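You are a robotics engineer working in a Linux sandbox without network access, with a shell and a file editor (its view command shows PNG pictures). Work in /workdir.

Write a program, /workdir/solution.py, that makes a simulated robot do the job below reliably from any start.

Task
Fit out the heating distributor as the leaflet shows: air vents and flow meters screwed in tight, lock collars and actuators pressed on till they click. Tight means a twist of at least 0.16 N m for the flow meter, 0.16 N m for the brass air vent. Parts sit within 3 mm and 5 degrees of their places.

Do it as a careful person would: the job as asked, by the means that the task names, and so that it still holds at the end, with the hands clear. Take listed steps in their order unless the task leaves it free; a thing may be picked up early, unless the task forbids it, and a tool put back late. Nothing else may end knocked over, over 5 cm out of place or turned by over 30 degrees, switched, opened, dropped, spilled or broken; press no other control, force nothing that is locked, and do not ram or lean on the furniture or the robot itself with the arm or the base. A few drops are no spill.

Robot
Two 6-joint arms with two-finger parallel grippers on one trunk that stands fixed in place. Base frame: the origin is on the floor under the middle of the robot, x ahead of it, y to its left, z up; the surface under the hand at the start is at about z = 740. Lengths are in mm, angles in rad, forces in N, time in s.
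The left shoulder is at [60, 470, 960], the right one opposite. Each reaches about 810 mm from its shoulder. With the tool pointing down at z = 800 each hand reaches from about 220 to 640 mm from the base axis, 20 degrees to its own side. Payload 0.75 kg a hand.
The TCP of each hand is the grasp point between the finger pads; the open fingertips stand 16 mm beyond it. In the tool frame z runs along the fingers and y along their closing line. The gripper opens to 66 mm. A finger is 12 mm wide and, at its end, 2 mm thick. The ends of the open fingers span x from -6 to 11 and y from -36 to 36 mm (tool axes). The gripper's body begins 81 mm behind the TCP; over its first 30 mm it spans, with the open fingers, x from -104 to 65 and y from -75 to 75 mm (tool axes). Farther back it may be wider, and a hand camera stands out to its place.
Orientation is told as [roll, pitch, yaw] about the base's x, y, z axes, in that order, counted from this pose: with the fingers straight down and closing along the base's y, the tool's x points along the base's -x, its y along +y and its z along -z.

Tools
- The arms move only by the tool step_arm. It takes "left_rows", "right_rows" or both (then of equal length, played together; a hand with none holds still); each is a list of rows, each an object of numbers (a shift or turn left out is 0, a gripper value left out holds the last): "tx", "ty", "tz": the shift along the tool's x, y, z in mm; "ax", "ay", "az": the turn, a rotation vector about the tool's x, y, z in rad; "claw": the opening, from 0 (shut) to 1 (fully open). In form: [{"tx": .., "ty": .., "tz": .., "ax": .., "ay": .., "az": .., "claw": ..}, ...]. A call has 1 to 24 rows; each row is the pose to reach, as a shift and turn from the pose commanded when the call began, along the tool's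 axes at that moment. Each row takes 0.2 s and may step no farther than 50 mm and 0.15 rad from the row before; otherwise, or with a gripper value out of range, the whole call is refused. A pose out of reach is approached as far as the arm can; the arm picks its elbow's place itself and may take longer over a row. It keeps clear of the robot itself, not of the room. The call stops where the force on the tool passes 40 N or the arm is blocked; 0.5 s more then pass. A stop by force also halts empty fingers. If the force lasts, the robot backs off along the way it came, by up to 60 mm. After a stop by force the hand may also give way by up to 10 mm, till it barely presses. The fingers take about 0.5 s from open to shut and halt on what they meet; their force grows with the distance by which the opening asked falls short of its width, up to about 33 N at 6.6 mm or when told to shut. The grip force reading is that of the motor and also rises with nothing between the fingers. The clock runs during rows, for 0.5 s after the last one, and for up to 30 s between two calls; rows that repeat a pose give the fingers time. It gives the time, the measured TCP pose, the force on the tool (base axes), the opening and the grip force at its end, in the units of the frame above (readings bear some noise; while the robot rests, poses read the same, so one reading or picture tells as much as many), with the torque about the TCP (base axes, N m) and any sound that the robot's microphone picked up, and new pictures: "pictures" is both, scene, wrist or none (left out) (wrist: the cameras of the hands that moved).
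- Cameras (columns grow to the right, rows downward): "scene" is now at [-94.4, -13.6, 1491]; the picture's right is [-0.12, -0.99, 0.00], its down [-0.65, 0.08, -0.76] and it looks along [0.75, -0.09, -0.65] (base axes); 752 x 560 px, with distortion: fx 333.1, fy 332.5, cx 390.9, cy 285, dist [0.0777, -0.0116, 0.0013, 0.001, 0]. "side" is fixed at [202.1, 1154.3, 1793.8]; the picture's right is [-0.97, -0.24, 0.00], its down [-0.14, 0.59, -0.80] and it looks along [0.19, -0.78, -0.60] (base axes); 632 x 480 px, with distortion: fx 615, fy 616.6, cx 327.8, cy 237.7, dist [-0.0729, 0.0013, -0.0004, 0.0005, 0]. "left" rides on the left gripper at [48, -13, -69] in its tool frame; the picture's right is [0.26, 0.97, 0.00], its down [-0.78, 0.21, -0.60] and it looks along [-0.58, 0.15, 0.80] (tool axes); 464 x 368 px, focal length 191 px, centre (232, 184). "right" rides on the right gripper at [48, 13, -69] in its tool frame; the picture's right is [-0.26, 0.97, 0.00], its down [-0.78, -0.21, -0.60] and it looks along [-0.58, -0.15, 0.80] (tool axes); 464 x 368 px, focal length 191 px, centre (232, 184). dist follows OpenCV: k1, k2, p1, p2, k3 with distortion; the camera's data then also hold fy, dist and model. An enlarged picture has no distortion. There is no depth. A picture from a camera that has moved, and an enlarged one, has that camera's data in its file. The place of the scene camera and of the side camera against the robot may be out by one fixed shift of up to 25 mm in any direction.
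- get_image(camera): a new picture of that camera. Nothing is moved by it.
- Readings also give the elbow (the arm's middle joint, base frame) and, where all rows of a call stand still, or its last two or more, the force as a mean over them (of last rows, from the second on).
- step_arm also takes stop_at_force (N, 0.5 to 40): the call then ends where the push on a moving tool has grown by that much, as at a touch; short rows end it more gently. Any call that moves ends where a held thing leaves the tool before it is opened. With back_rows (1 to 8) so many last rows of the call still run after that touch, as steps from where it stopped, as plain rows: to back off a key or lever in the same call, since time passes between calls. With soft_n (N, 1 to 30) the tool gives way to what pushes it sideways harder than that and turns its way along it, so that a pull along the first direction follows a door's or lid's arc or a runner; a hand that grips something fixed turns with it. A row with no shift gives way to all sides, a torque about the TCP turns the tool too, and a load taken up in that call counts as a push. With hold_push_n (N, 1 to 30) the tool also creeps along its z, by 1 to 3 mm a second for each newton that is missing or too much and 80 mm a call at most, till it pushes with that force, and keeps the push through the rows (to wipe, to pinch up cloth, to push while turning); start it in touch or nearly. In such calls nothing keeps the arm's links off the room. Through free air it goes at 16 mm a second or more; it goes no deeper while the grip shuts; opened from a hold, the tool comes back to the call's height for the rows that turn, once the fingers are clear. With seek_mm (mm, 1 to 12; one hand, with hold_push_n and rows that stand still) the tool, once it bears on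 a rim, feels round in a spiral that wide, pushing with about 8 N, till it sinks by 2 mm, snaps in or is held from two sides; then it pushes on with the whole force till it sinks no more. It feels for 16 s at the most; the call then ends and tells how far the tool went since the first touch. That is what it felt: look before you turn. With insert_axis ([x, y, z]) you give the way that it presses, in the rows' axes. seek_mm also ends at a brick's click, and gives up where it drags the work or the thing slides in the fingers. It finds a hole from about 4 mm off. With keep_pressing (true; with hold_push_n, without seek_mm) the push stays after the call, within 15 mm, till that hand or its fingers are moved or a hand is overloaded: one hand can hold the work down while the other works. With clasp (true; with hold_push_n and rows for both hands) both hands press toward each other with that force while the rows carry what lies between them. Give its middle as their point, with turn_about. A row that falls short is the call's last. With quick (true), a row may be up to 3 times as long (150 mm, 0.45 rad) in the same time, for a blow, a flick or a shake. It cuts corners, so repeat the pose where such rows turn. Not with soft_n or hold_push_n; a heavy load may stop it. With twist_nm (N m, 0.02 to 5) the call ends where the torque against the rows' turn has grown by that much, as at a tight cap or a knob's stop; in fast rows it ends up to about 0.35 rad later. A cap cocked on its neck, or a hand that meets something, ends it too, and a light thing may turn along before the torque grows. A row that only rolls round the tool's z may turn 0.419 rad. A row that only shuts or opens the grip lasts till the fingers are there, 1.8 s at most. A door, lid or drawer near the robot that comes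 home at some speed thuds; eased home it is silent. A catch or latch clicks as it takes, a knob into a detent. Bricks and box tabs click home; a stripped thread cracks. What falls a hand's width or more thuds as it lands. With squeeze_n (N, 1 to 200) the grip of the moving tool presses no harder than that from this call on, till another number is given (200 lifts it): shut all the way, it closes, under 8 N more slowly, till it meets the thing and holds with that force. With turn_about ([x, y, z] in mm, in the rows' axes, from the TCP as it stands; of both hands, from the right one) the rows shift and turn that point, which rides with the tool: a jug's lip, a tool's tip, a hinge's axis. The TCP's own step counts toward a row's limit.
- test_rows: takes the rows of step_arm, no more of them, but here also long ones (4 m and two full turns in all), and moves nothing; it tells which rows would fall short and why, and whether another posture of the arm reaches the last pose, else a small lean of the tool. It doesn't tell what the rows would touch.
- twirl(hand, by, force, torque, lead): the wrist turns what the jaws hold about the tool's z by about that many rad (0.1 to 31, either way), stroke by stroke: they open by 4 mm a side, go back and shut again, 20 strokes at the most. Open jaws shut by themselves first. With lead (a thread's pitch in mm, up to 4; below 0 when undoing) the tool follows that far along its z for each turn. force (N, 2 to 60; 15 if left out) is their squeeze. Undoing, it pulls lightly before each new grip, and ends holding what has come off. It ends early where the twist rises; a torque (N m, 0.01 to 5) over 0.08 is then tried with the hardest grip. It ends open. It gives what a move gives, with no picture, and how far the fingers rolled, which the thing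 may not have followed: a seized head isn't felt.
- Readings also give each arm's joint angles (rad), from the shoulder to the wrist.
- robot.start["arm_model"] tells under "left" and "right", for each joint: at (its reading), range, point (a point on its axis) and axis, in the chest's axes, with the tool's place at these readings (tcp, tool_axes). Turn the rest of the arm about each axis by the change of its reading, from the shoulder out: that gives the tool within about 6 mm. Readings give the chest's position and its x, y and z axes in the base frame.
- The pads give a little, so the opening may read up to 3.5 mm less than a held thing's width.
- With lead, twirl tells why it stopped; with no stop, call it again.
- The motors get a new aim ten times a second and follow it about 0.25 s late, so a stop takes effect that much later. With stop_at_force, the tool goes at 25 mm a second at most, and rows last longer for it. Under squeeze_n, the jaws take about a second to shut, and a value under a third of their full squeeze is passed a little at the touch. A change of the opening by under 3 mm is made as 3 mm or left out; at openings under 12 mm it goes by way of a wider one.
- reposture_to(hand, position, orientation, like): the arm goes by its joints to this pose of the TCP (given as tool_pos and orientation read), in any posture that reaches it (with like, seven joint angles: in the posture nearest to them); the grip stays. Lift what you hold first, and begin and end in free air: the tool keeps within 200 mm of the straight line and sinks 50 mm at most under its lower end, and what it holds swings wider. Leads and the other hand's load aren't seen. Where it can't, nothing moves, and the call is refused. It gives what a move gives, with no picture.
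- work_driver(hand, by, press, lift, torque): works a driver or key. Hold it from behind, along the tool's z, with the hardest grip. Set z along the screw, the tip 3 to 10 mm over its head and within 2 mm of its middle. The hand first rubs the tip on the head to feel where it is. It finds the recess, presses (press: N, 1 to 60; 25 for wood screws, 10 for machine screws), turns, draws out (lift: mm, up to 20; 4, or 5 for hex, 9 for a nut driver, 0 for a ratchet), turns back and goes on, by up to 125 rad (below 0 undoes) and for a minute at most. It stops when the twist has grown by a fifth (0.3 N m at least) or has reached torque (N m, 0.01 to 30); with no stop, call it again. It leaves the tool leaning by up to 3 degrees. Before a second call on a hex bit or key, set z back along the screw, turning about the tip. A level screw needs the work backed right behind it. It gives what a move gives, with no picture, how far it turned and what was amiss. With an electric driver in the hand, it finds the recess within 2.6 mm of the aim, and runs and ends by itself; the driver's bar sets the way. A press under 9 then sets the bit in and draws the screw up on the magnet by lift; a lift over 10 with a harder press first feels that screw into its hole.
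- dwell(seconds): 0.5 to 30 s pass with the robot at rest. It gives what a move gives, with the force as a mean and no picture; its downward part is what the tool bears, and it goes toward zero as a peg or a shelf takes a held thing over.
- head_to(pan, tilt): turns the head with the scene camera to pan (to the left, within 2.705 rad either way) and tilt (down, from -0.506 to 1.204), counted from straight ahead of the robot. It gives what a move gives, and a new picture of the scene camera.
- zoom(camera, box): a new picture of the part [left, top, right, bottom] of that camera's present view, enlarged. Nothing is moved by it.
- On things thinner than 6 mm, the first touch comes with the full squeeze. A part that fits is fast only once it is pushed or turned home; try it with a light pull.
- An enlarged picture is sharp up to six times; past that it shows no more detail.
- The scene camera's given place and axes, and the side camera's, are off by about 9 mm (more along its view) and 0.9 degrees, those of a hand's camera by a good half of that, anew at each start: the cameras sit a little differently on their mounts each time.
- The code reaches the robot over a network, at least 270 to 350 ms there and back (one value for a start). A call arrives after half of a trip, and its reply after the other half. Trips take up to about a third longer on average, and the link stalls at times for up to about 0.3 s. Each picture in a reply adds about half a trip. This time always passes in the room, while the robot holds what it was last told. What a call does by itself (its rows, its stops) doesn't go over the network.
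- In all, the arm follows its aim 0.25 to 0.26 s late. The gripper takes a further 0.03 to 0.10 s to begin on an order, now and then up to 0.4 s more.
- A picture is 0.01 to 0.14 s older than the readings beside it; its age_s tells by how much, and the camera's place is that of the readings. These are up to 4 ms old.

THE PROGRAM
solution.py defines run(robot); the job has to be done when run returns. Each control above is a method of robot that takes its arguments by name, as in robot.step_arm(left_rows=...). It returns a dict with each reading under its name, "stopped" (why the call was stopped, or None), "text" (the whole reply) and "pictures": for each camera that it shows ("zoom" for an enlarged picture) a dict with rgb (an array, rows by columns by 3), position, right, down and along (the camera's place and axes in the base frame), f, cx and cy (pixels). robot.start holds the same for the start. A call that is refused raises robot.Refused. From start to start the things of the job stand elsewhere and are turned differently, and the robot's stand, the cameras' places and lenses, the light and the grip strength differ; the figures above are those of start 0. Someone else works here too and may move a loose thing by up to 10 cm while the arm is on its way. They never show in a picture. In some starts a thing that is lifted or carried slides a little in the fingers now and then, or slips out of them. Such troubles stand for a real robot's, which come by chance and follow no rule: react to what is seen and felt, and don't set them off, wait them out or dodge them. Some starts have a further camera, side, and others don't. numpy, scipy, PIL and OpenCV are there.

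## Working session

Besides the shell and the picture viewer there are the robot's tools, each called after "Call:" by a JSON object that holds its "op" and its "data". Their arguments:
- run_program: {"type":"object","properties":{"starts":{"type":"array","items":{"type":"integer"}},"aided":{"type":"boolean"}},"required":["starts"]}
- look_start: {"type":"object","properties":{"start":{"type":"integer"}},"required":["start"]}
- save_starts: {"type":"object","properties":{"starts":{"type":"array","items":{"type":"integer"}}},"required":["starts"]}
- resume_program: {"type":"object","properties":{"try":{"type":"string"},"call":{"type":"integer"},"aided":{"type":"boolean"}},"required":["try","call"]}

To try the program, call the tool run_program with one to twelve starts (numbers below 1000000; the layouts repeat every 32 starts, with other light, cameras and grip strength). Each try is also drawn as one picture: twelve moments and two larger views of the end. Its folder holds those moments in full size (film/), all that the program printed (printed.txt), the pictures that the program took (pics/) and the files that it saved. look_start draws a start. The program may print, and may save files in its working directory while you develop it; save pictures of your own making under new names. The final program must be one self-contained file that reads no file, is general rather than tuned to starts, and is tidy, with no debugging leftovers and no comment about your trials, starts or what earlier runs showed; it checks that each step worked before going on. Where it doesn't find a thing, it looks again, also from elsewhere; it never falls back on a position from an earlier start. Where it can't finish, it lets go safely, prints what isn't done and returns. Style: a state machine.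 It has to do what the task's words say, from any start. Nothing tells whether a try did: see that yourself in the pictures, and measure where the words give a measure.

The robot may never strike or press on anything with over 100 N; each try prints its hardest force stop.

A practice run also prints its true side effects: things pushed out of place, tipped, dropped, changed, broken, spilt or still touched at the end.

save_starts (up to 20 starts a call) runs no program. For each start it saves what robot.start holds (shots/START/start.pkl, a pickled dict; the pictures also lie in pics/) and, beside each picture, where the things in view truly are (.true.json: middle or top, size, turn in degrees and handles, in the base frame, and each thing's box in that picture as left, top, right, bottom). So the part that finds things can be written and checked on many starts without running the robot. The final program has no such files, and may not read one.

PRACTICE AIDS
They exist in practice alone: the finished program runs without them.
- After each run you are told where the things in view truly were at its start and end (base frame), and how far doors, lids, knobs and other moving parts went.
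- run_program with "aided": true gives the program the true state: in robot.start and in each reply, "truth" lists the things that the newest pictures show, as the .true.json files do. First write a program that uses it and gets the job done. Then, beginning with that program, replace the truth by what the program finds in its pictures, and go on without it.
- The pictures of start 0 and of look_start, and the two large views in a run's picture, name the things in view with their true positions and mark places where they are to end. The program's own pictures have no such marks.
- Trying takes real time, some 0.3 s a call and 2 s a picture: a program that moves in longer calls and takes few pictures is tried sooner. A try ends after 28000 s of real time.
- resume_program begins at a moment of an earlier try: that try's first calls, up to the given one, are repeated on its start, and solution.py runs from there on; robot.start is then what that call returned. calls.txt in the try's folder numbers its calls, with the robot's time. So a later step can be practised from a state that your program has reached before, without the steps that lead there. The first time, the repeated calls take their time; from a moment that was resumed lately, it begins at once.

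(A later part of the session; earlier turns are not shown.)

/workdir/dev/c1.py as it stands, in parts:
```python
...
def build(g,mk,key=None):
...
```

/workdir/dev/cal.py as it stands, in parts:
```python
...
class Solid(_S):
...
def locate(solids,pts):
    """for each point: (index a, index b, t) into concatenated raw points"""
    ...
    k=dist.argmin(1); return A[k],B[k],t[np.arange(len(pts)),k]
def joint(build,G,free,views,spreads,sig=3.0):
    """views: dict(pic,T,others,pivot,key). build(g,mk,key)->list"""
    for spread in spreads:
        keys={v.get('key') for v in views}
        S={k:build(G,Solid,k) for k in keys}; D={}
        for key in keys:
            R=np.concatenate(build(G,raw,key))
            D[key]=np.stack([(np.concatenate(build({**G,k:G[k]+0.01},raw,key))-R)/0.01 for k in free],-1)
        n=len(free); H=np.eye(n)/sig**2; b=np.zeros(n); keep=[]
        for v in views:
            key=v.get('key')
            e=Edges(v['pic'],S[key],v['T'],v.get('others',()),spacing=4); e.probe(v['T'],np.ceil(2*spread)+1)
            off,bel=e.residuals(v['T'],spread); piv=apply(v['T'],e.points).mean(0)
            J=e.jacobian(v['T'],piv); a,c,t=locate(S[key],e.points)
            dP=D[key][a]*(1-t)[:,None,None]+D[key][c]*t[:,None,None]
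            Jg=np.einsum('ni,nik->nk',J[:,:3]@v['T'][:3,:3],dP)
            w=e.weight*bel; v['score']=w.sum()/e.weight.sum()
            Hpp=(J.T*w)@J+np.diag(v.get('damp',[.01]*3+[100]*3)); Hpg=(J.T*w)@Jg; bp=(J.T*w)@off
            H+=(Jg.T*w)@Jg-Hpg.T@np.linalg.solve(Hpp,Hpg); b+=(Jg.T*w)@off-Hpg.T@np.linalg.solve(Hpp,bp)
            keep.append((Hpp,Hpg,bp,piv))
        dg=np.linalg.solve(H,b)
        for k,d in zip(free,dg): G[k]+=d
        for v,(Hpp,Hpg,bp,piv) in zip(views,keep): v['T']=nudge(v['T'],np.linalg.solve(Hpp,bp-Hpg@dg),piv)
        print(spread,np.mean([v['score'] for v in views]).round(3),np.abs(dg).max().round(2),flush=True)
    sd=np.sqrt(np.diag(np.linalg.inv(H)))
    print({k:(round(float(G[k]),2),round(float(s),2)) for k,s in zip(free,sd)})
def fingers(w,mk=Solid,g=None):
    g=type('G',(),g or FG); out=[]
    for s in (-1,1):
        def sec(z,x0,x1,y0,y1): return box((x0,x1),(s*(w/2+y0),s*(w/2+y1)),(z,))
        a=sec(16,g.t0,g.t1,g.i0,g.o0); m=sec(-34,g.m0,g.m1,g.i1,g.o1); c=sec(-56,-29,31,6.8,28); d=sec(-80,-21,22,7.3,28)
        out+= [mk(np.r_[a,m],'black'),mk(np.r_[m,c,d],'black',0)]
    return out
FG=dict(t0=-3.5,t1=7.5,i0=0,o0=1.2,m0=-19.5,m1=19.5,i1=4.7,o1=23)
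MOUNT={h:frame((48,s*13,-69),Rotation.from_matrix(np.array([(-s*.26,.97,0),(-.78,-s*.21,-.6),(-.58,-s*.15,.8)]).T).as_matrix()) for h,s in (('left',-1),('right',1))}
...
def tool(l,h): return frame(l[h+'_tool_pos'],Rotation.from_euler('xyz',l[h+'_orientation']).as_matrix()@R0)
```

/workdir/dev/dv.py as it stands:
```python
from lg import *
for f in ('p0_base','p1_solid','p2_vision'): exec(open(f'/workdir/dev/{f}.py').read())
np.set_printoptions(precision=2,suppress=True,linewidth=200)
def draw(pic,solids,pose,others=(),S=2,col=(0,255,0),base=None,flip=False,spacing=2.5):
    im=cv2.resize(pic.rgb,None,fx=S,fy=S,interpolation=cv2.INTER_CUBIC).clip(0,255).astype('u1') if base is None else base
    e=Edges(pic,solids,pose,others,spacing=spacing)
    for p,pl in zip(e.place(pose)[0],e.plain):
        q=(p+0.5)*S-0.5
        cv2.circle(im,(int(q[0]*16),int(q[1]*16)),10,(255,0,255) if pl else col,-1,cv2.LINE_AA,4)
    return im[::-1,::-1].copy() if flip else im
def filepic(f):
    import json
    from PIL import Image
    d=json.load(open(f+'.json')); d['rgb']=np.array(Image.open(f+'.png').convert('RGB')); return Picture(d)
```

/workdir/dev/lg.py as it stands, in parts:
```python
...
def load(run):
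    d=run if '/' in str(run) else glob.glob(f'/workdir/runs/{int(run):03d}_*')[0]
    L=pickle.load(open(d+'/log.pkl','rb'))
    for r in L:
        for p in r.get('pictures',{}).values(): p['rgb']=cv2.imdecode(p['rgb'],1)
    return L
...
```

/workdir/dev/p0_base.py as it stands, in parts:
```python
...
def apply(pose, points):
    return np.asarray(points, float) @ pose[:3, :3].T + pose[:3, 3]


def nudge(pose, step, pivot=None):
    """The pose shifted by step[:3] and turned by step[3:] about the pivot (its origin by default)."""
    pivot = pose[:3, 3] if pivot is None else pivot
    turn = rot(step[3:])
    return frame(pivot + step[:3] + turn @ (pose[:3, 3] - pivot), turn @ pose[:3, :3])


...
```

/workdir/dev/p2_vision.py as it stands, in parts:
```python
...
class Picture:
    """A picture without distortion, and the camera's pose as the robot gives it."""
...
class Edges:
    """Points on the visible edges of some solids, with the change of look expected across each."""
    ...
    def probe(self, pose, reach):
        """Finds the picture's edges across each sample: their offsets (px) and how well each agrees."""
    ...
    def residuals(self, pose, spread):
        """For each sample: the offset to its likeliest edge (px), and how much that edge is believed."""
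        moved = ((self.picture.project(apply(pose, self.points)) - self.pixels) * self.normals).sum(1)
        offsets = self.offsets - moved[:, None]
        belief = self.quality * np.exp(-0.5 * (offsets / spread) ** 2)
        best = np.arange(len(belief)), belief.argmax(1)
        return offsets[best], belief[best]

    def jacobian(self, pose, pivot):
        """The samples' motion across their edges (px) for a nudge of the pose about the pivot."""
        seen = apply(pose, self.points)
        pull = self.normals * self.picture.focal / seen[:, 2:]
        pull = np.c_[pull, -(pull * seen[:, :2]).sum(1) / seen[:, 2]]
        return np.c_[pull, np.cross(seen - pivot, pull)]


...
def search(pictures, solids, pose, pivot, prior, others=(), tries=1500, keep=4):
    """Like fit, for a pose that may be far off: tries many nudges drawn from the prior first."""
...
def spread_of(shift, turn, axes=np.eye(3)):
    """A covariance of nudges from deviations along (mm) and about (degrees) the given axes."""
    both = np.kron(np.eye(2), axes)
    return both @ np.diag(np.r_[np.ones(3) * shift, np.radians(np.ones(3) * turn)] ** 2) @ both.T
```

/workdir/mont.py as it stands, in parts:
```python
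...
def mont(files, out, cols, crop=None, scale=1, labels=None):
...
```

View /workdir/m.png

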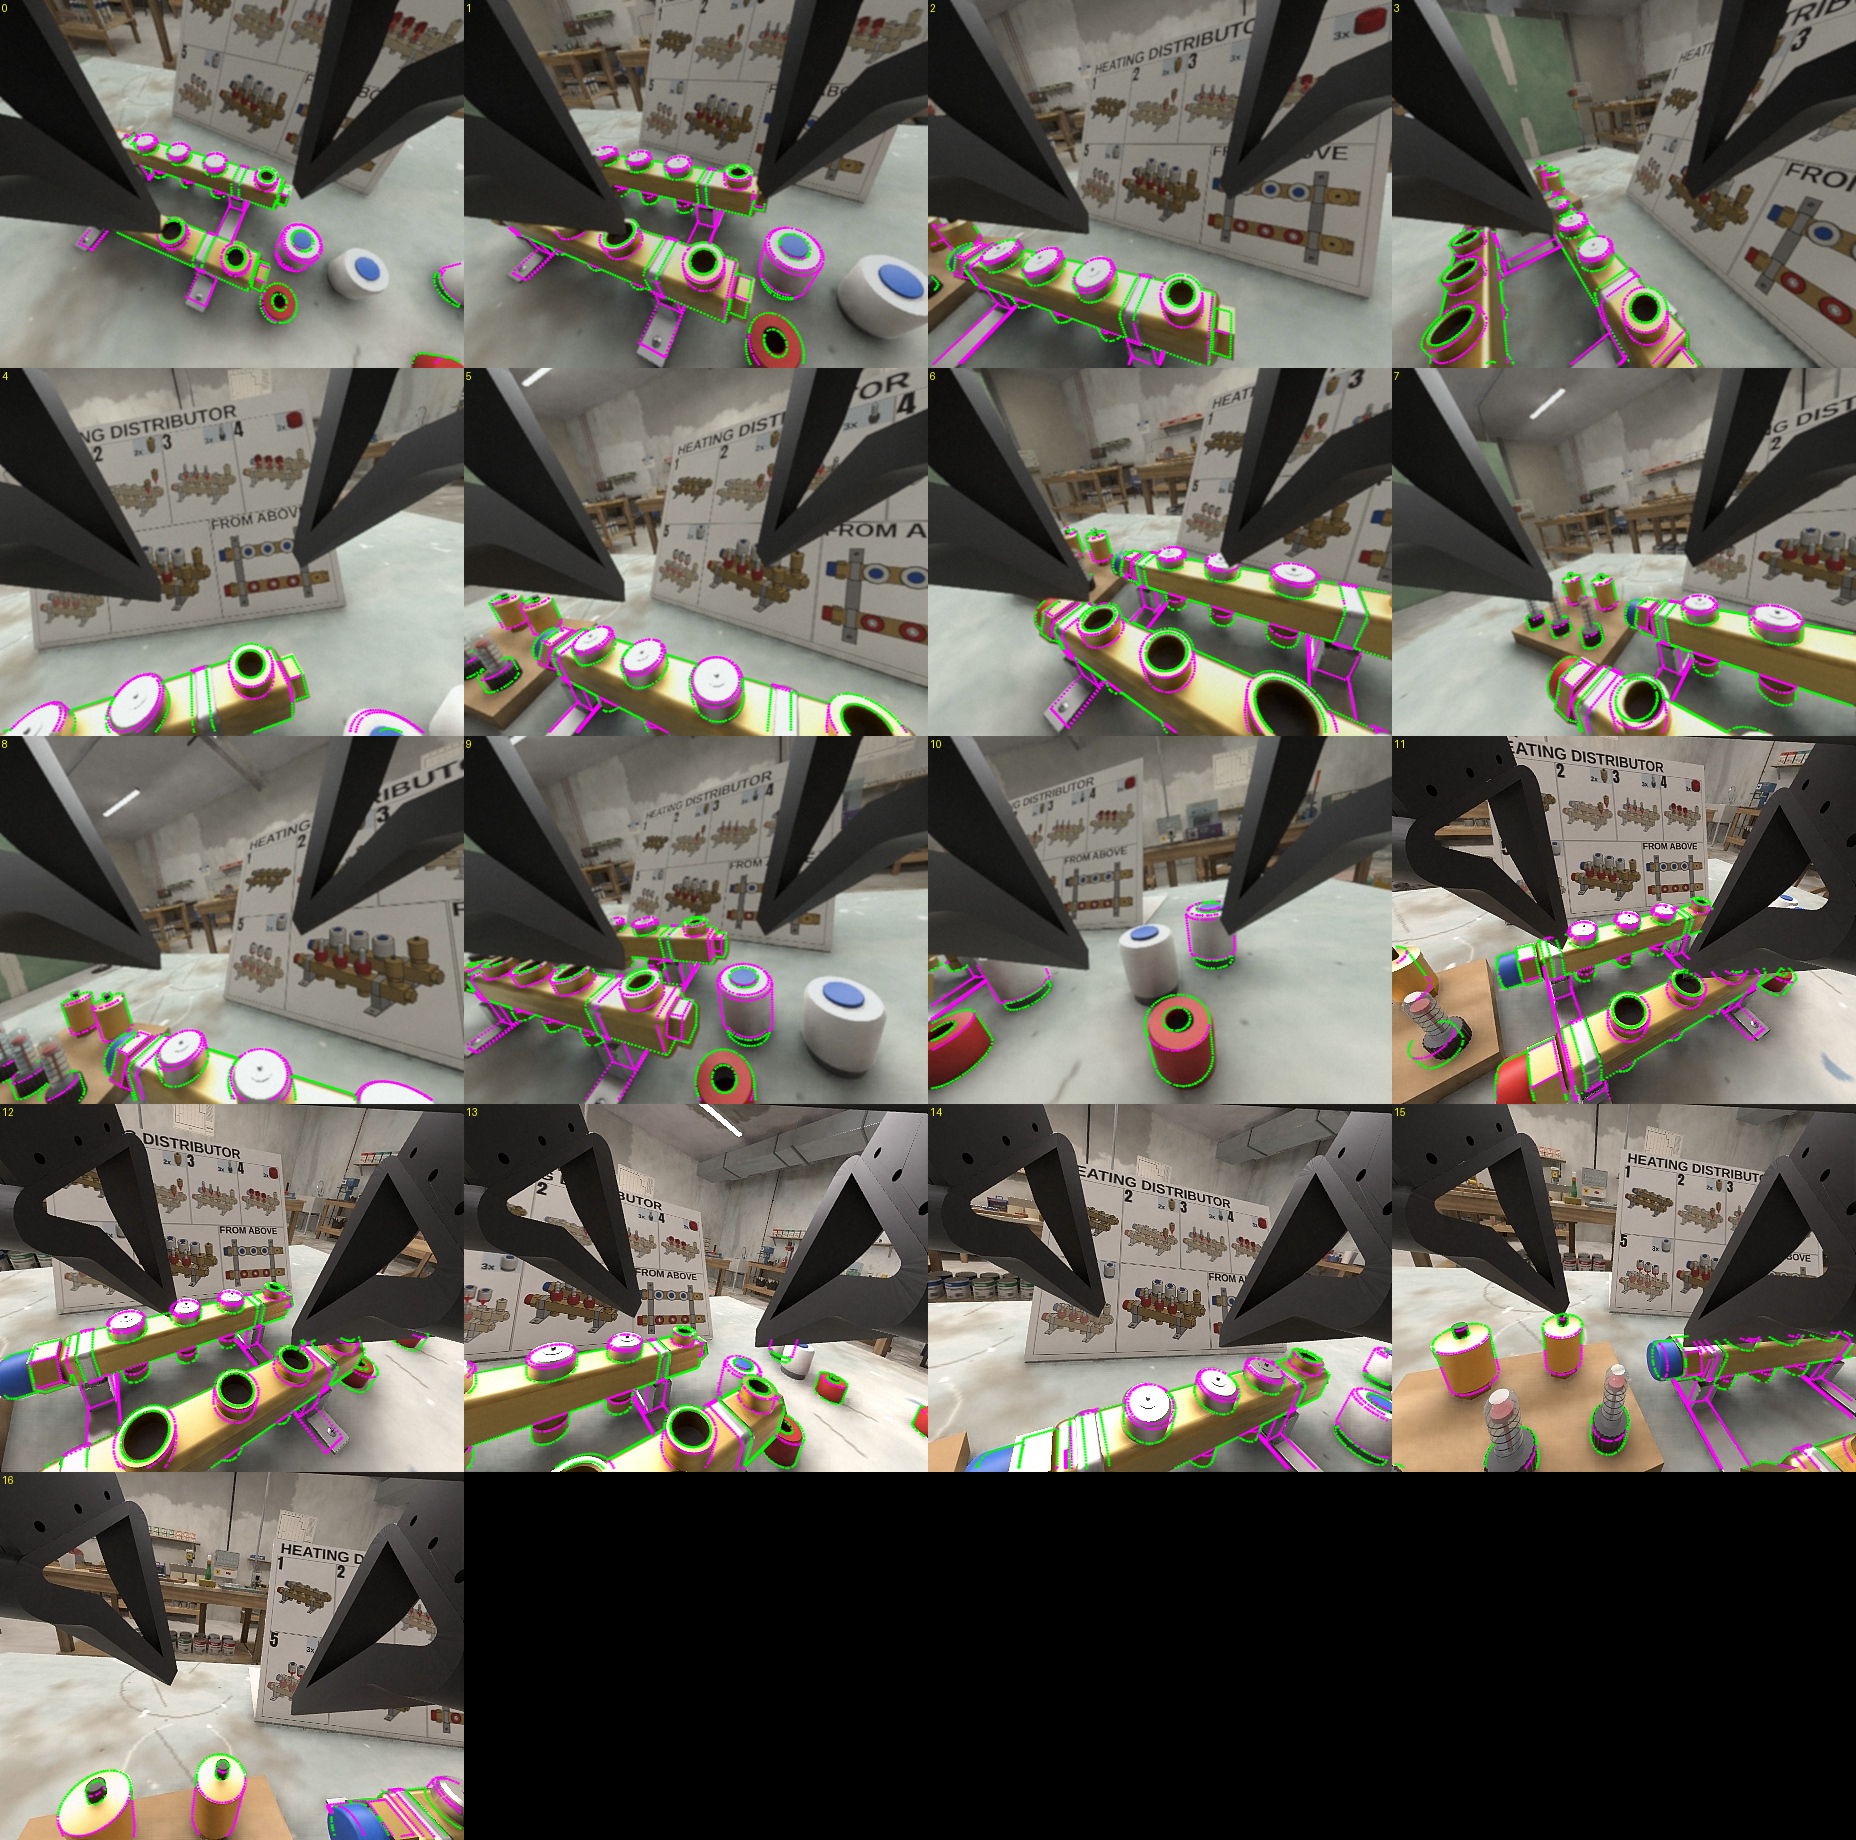

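```bash
cd /workdir/dev; export OMP_NUM_THREADS=1 OPENBLAS_NUM_THREADS=1; cat > c2.py <<'EOF'
from c1 import *
G,views=pickle.load(open('c1.pkl','rb'))
G.update(pr=13.5,vr=13.5,kr=14.8,kc=1.6,ktop=82,bc=3.5,Ar=21.3,Ac=18.5,A1=49,A2=52,Ab=19.3,top=80.5,vtop=80.5,vh=8.4,btop=67.5)
vs=views[:6]+views[7::2]
free=[k for k in G if k not in ('h1','pin','Fg','F2','F3','Vh','ft')]
joint(build,G,free,vs,(1.5,1.2,1.2,1,1,1,.8,.8),sig=0.5)
pickle.dump((G,views),open('c2.pkl','wb'))
S=build(G,Solid)
mont([draw(v['pic'],S,v['T'],v['others'],S=2,flip=True,spacing=4) for v in [views[7+2*i] for i in (1,10,12,15)]],'../m.png',2)
EOF
time python3 c2.py
```

```text
1.5 0.399 0.93
1.2 0.423 0.19
1.2 0.429 0.12
1 0.414 0.14
1 0.417 0.11
1 0.416 0.07
0.8 0.393 0.09
0.8 0.394 0.09
{'a': (49.93, 0.03), 'vy': (-121.69, 0.05), 'top': (80.41, 0.1), 'vtop': (81.02, 0.09), 'pr': (13.14, 0.03), 'ph': (10.59, 0.02), 'vr': (13.45, 0.04), 'vh': (8.94, 0.02), 'btop': (67.65, 0.09), 'bbot': (36.72, 0.1), 'bw': (16.41, 0.05), 'bc': (2.53, 0.16), 'y0': (103.92, 0.08), 'y1': (-144.86, 0.07), 'kr': (15.07, 0.03), 'ktop': (82.94, 0.09), 'kc': (1.96, 0.04), 's0': (87.85, 0.05), 's1': (-90.93, 0.05), 'sw': (5.54, 0.03), 'st': (0.48, 0.04), 'cr': (16.84, 0.04), 'c0': (120.91, 0.05), 'c1': (139.23, 0.1), 'cc': (4.53, 0.22), 'hr': (20.97, 0.05), 'h0': (104.66, 0.07), 'er': (15.04, 0.06), 'e1': (-153.69, 0.07), 'orr': (12.25, 0.05), 'o0': (12.92, 0.12), 'o1': (24.88, 0.12), 'fx': (97.2, 0.12), 'fw': (11.48, 0.04), 'lw': (11.59, 0.1), 'lx': (14.24, 0.15), 'sp': (54.91, 0.03), 'X': (550.18, 0.06), 'Y': (-9.87, 0.05), 'yaw': (0.04, 0.03), 'Cr': (17.33, 0.04), 'Ch': (25.53, 0.12), 'Cq': (7.55, 0.04), 'Ar': (21.0, 0.08), 'A0': (9.74, 0.13), 'A1': (48.78, 0.33), 'A2': (51.49, 0.1), 'Ac': (19.53, 0.05), 'Ab': (19.8, 0.08),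 'Ad': (10.7, 0.04), 'A3': (54.15, 0.11), 'Vr': (16.19, 0.05), 'V0': (21.9, 0.19), 'V1': (59.54, 0.14), 'V2': (62.06, 0.17), 'V3': (70.29, 0.2), 'Vc': (4.36, 0.07), 'Fr': (12.89, 0.05), 'F0': (10.55, 0.16), 'F1': (27.05, 0.18)}
real	0m46.621s
user	0m33.023s
sys	0m13.519s
```

View /workdir/m.png

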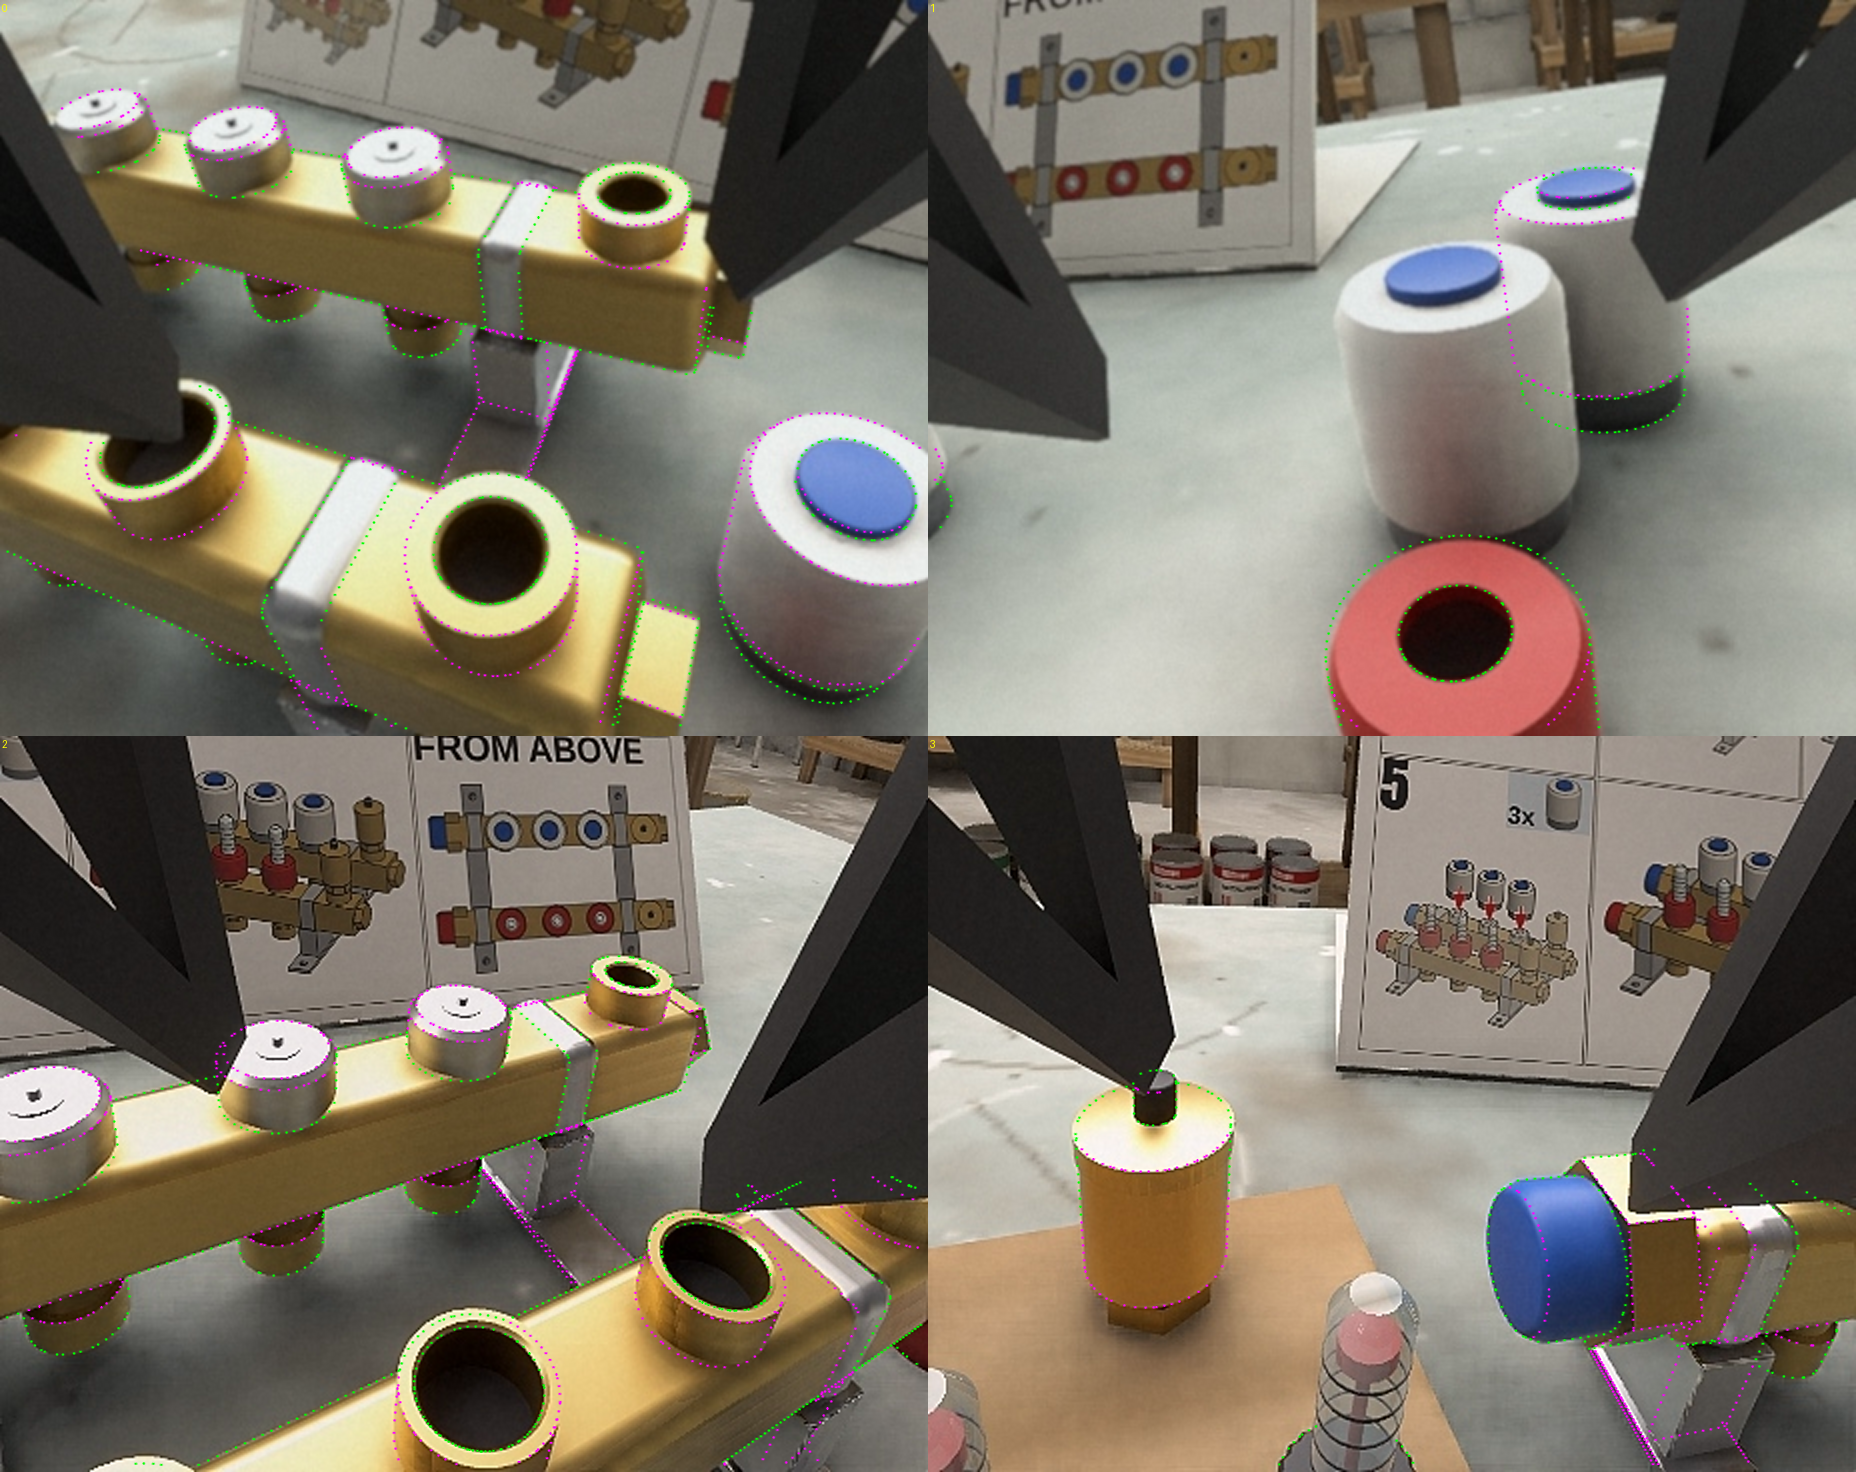

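```bash
cd /workdir/dev; export OMP_NUM_THREADS=1 OPENBLAS_NUM_THREADS=1; cat > c3.py <<'EOF'
from cal import *
G=dict(FG); views=[]
def build(g,mk,key): return fingers(key,mk,g)
L=load(3)
for i in range(20):
    s=pickle.load(open(f'../shots/{i}/start.pkl','rb'))
    for h in ('left','right'):
        p=Picture(s['pictures'][h]); T=inv(p.given)@tool(s,h)
        if i<2: print(h,gap(MOUNT[h],inv(T)),p.focal,p.centre,s['pictures'][h].keys())
        f=search([p],build(G,Solid,66),T,np.zeros(3),spread_of(3.5,0.4))
        views.append(dict(pic=p,T=f.pose,T0=T,key=66,h=h,damp=[.01]*3+[3e5]*3))
joint(build,G,['t1','o0','m0','m1','i1','o1','i0'],views,(3,3,2,2,2,1.5,1.5,1,1,1,1,1,1))
E=np.array([gap(inv(v['T0']),inv(v['T'])) for v in views]); E[:,3:]=np.degrees(E[:,3:])
print(np.c_[E,[v['score'] for v in views]])
for k in (0,1): print(E[k::2].mean(0),E[k::2].std(0))
print([round(float(v['pic'].focal[0])) for v in views])
mont([draw(v['pic'],build(G,Solid,66),v['T'],S=1,flip=True,spacing=5) for v in views[:12]],'../m.png',4)
EOF
time python3 c3.py
```

```text
left [-0.54  0.64 -0.12 -0.    0.   -0.  ] [190.7 190.7] [231.5 183.5] dict_keys(['position', 'right', 'down', 'along', 'f', 'cx', 'cy', 'age_s', 'rgb'])
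right [-0.38 -0.59 -0.08  0.    0.   -0.  ] [190.7 190.7] [231.5 183.5] dict_keys(['position', 'right', 'down', 'along', 'f', 'cx', 'cy', 'age_s', 'rgb'])
left [ 0.06  0.3  -0.3  -0.    0.    0.  ] [190.7 190.7] [231.5 183.5] dict_keys(['position', 'right', 'down', 'along', 'f', 'cx', 'cy', 'age_s', 'rgb'])
right [-0.52 -0.63 -0.02  0.    0.   -0.  ] [190.7 190.7] [231.5 183.5] dict_keys(['position', 'right', 'down', 'along', 'f', 'cx', 'cy', 'age_s', 'rgb'])
3 0.737 2.58
3 0.745 0.3
2 0.743 0.09
2 0.743 0.16
2 0.742 0.12
1.5 0.738 0.09
1.5 0.739 0.15
1 0.731 0.08
1 0.732 0.07
1 0.732 0.08
1 0.731 0.15
1 0.732 0.05
1 0.732 0.05
{'t1': (6.22, 0.09), 'o0': (0.47, 0.21), 'm0': (-19.24, 0.21), 'm1': (18.48, 0.1), 'i1': (3.81, 0.17), 'o1': (20.42, 0.34), 'i0': (-0.75, 0.09)}
[[  0.67  -0.17  -6.31  -0.09  -1.91   0.53   0.78]
 [ -2.1    0.13   9.53   0.37  -1.35   0.73   0.67]
 [ -4.16   1.14   5.68  -0.27  -1.43  -0.3    0.74]
 [  0.49  -1.73   0.79   0.08  -2.1    0.09   0.72]
 [ -0.11  -0.81  -0.78  -0.33  -1.6   -0.38   0.77]
 [  7.01  -0.33 -12.53   0.14  -1.48  -0.34   0.77]
 [  4.86   1.07   2.18  -0.17  -1.89   0.04   0.71]
 [ -3.44  -2.16  -6.43   0.32  -1.74  -0.03   0.78]
 [ -2.85   0.41   6.71  -0.26  -1.67  -0.48   0.74]
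 [ -2.45  -3.26   1.33   0.14  -1.88   0.28   0.74]
 [  2.6   -2.63  -0.3   -0.04  -1.52  -0.55   0.73]
 [ -3.94  -6.79   6.82  -0.1   -2.6    0.16   0.73]
 [ -1.89   2.66   5.97  -0.05  -1.82  -0.12   0.71]
 [  6.55  -0.24  -7.12   0.11  -1.29  -0.3    0.71]
 [ -4.3    3.49  10.46  -0.01  -1.87  -0.61   0.75]
 [  0.91  -4.24  10.39   0.05  -1.59   0.46   0.7 ]
 [  0.62   3.38   6.58  -0.07  -1.44   0.42   0.77]
 [  7.77   0.86  -8.91   0.08  -1.8    0.93   0.74]
 [  5.33  -2.56  -9.25   0.17  -1.46  -0.     0.74]
 [  0.24   5.58   3.22   0.43  -1.65   0.08   0.72]
 [ -4.05   1.74   1.07   0.26  -1.46  -0.21   0.71]
 [ -3.78   4.43   3.61  -0.55  -1.79   0.36   0.69]
 [ -0.39   7.11   5.05   0.38  -1.62  -0.41   0.77]
 [ -0.45   2.5    1.68  -0.42  -1.4    0.5    0.75]
 [  1.32  -1.41   1.43   0.46  -1.74   1.     0.65]
 [ -0.63   0.03   0.11   0.19  -2.13   0.81   0.73]
 [ -2.19   2.66   3.62   0.12  -1.75   0.72   0.65]
 [ 10.64   1.6   -5.24   0.23  -1.89   0.52   0.72]
 [ -2.42  -1.75   4.93   0.59  -1.49  -0.82   0.71]
 [ -5.03   1.56   6.67   0.17  -2.26  -0.34   0.78]
 [ -1.61   6.78   8.97  -0.56  -1.67  -0.55   0.76]
 [ -2.18  -0.89   4.1   -0.27  -1.69   0.68   0.74]
 [  3.38   1.39   0.31   0.23  -1.71  -0.36   0.78]
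 [  0.01   4.83   6.06   0.5   -1.75   0.44   0.74]
 [ -0.84  -1.05  10.49   0.07  -2.02  -0.36   0.75]
 [ -1.86  -2.97   5.83   0.21  -1.49   0.33   0.74]
 [  1.74   1.25   6.34  -0.    -2.13  -0.4    0.71]
 [ -1.89   0.8    4.96  -0.36  -1.51   0.44   0.71]
 [ -4.06  -1.34   4.88   0.35  -1.45   0.47   0.74]
 [  1.85   1.98  -7.43   0.06  -1.18   0.03   0.75]]
[-0.42  1.07  3.4   0.04 -1.68 -0.12] [2.89 2.67 4.93 0.28 0.2  0.48]
[ 0.39  0.08  0.87  0.07 -1.73  0.29] [4.22 3.02 6.43 0.27 0.34 0.36]
[191, 191, 191, 191, 191, 191, 191, 191, 191, 191, 191, 191, 191, 191, 191, 191, 191, 191, 191, 191, 191, 191, 191, 191, 191, 191, 191, 191, 191, 191, 191, 191, 191, 191, 191, 191, 191, 191, 191, 191]
real	0m19.292s
user	0m18.537s
sys	0m1.616s
```

View /workdir/m.png

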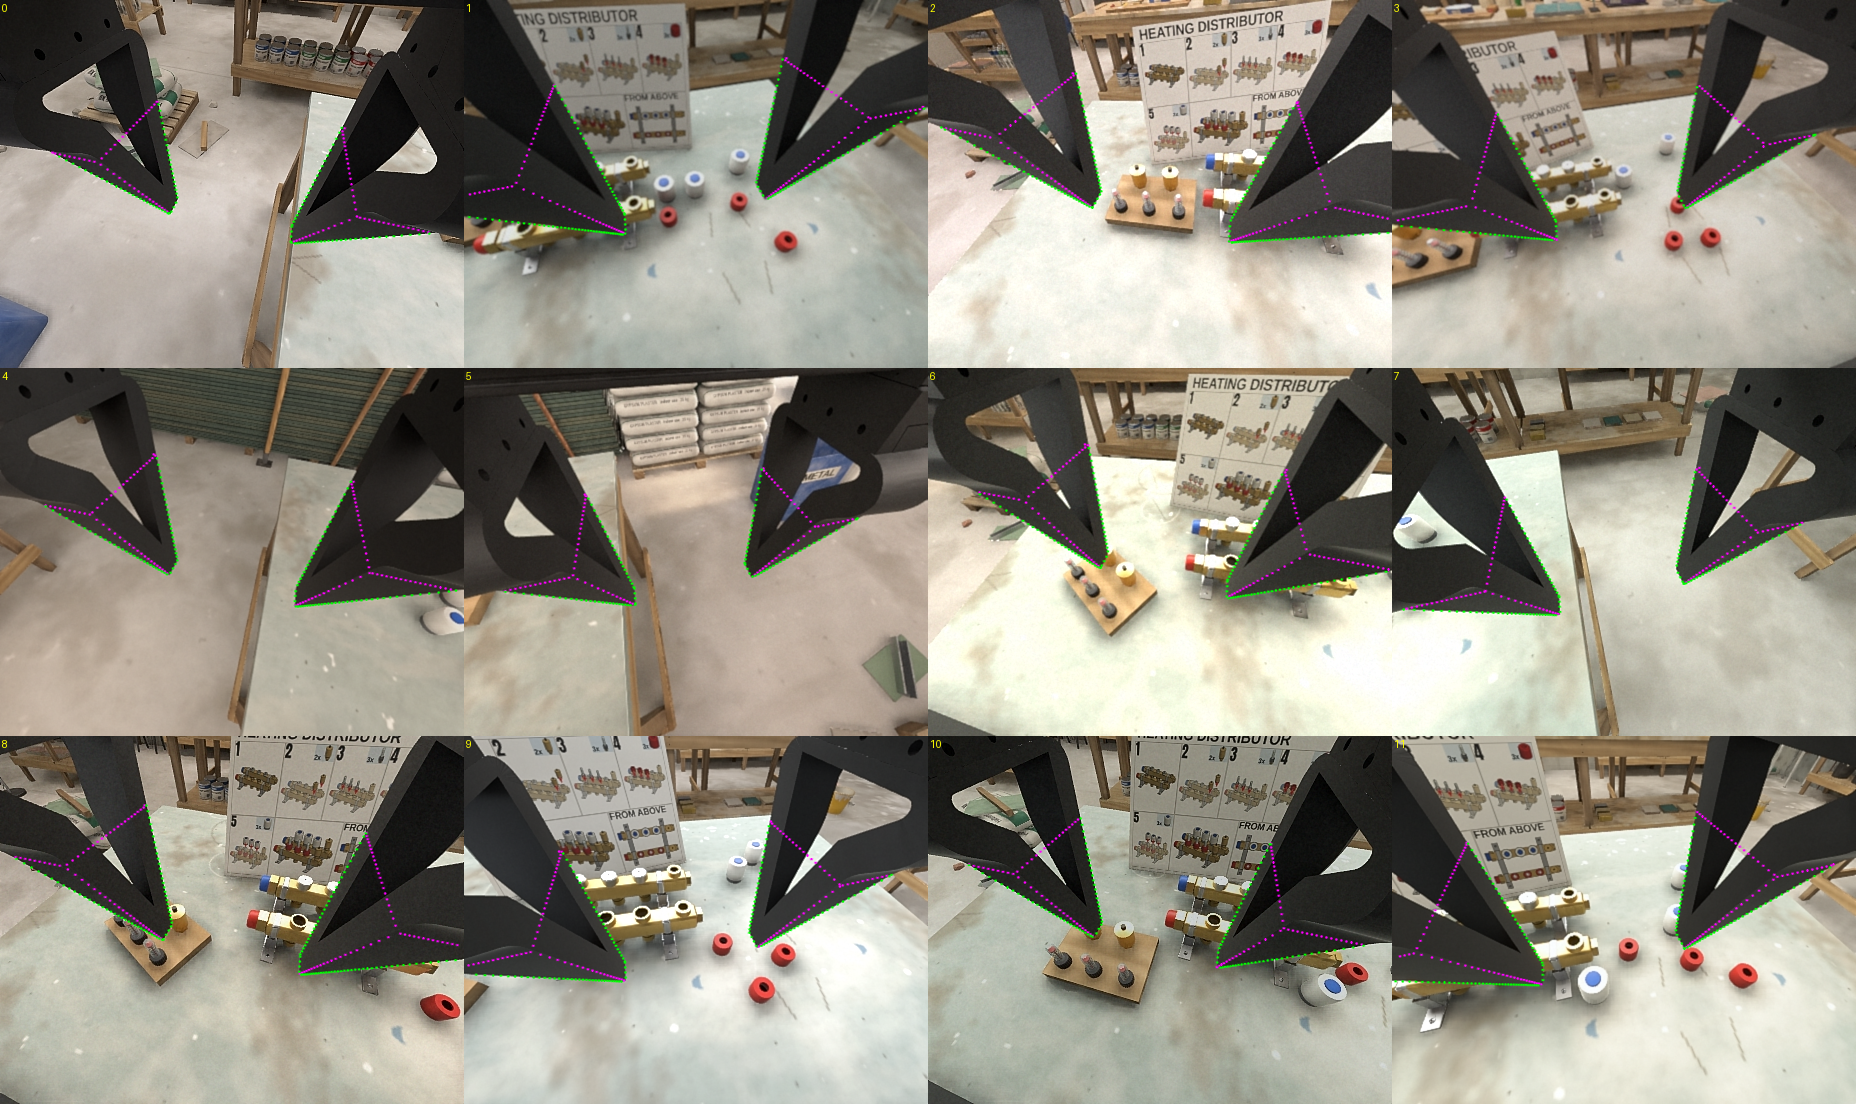

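```bash
cd /workdir/dev; export OMP_NUM_THREADS=1 OPENBLAS_NUM_THREADS=1; python3 - <<'EOF'
s=open('cal.py').read()
a=s.index('def joint'); b=s.index('def fingers')
s=s[:a]+'''def joint(build,G,free,views,spreads,sig=3.0,show=True):
    """views: dict(pic,T,others,key,group,T0,prior). build(g,mk,key)->list"""
    for i,v in enumerate(views): v.setdefault('group',i)
    for spread in spreads:
        keys={v.get('key') for v in views}
        S={k:build(G,Solid,k) for k in keys}; D={}
        for key in keys:
            R=np.concatenate(build(G,raw,key))
            D[key]=np.stack([(np.concatenate(build({**G,k:G[k]+0.01},raw,key))-R)/0.01 for k in free],-1)
        n=len(free); H=np.eye(n)/sig**2; b=np.zeros(n); keep={}
        for v in views:
            key=v.get('key')
            e=Edges(v['pic'],S[key],v['T'],v.get('others',()),spacing=4); e.probe(v['T'],np.ceil(2*spread)+1)
            off,bel=e.residuals(v['T'],spread)
            if v['group'] not in keep:
                if 'prior' in v: 
                    piv=v['pivot']; P=np.linalg.inv(v['prior']); d=gap(v['T0'],v['T']); d[:3]=apply(v['T']@inv(v['T0']),piv)-piv
                    keep[v['group']]=[P,np.zeros((6,n)),-P@d,piv+d[:3]]
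                else: keep[v['group']]=[np.diag([.01]*3+[100]*3),np.zeros((6,n)),np.zeros(6),apply(v['T'],e.points).mean(0)]
            K=keep[v['group']]
            J=e.jacobian(v['T'],K[3]); a,c,t=locate(S[key],e.points)
            dP=D[key][a]*(1-t)[:,None,None]+D[key][c]*t[:,None,None]
            Jg=np.einsum('ni,nik->nk',J[:,:3]@v['T'][:3,:3],dP)
            w=e.weight*bel; v['score']=w.sum()/e.weight.sum()
            K[0]=K[0]+(J.T*w)@J; K[1]+=(J.T*w)@Jg; K[2]+=(J.T*w)@off
            H+=(Jg.T*w)@Jg; b+=(Jg.T*w)@off
        for Hpp,Hpg,bp,piv in keep.values():
            H-=Hpg.T@np.linalg.solve(Hpp,Hpg); b-=Hpg.T@np.linalg.solve(Hpp,bp)
        dg=np.linalg.solve(H,b)
        for k,d in zip(free,dg): G[k]+=d
        for v in views:
            Hpp,Hpg,bp,piv=keep[v['group']]; v['T']=nudge(v['T'],np.linalg.solve(Hpp,bp-Hpg@dg),piv)
        if show: print(spread,np.mean([v['score'] for v in views]).round(3),np.abs(dg).max().round(2),end=' | ',flush=True)
    sd=np.sqrt(np.diag(np.linalg.inv(H)))
    print(); print(', '.join(f'{k}={G[k]:.2f}~{s:.2f}' for k,s in zip(free,sd)))
'''+s[b:]
s=s.replace("sec(16,g.t0","sec(g.tip,g.t0").replace("FG=dict(t0=-3.5,t1=7.5,i0=0,o0=1.2,m0=-19.5,m1=19.5,i1=4.7,o1=23)","FG=dict(tip=16,t0=-3.5,t1=6.2,i0=-.5,o0=.7,m0=-18,m1=20,i1=4,o1=21)")
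open('cal.py','w').write(s)
EOF
cat > c3.py <<'EOF'
from cal import *
G=dict(FG); views=[]
def build(g,mk,key): return fingers(key,mk,g)
L=load(3)
PR=spread_of([3,3,6],0.35)
for i in range(20):
    s=pickle.load(open(f'../shots/{i}/start.pkl','rb'))
    for h in ('left','right'):
        p=Picture(s['pictures'][h]); T=inv(p.given)@tool(s,h)
        f=search([p],build(G,Solid,66),T,np.zeros(3),PR)
        views.append(dict(pic=p,T=f.pose,T0=T,key=65.9,h=h,prior=PR,pivot=np.zeros(3)))
for r in L:
    if r['tag']=='claw' and r['right_grip_width']>5:
        views.append(dict(views[1],pic=Picture(r['pictures']['right']),key=r['right_grip_width'],group=1))
joint(build,G,['tip','t0','t1','o0','m0','m1','i1','o1','i0'],views,(3,3,2,2,2,1.5,1.5,1,1,1,1,1,1))
E=np.array([gap(inv(v['T0']),inv(v['T'])) for v in views[:40]]); E[:,3:]=np.degrees(E[:,3:])
for k in (0,1): print(E[k::2].mean(0),E[k::2].std(0))
print([round(v['score'],2) for v in views[40:]])
for h in ('left','right'):
    M=np.mean([inv(v['T0']) for v in views[:40] if v['h']==h],0); print(h,M.round(4).tolist())
mont([draw(v['pic'],build(G,Solid,v['key']),v['T'],S=1,flip=True,spacing=5) for v in views[40:44]],'../m.png',4)
EOF
time python3 c3.py
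```

```text
3 0.678 2.85 | 3 0.712 0.35 | 2 0.711 0.13 | 2 0.711 0.18 | 2 0.712 0.19 | 1.5 0.708 0.06 | 1.5 0.708 0.03 | 1 0.699 0.1 | 1 0.698 0.02 | 1 0.698 0.04 | 1 0.698 0.07 | 1 0.698 0.04 | 1 0.699 0.04 | 
tip=16.20~0.28, t0=-1.88~0.55, t1=7.97~0.54, o0=1.85~0.18, m0=-19.65~0.54, m1=18.19~0.52, i1=4.97~0.10, o1=23.31~0.20, i0=0.20~0.11
[ 0.14  0.82 -0.03  0.01  0.02 -0.01] [2.93 2.78 5.06 0.2  0.18 0.4 ]
[ 0.85 -0.03 -2.28  0.03 -0.03  0.06] [4.36 3.18 6.73 0.22 0.27 0.33]
[np.float64(0.27), np.float64(0.44), np.float64(0.5), np.float64(0.53), np.float64(0.55)]
left [[0.2566, -0.7757, -0.5765, 47.5824], [0.9665, 0.2059, 0.1532, -12.6884], [-0.0002, -0.5965, 0.8026, -69.3249], [0.0, 0.0, 0.0, 1.0]]
right [[-0.2556, -0.7757, -0.577, 47.5944], [0.9668, -0.2053, -0.1523, 12.5887], [-0.0004, -0.5967, 0.8024, -68.5355], [0.0, 0.0, 0.0, 1.0]]
real	0m15.689s
user	0m15.182s
sys	0m1.353s
```

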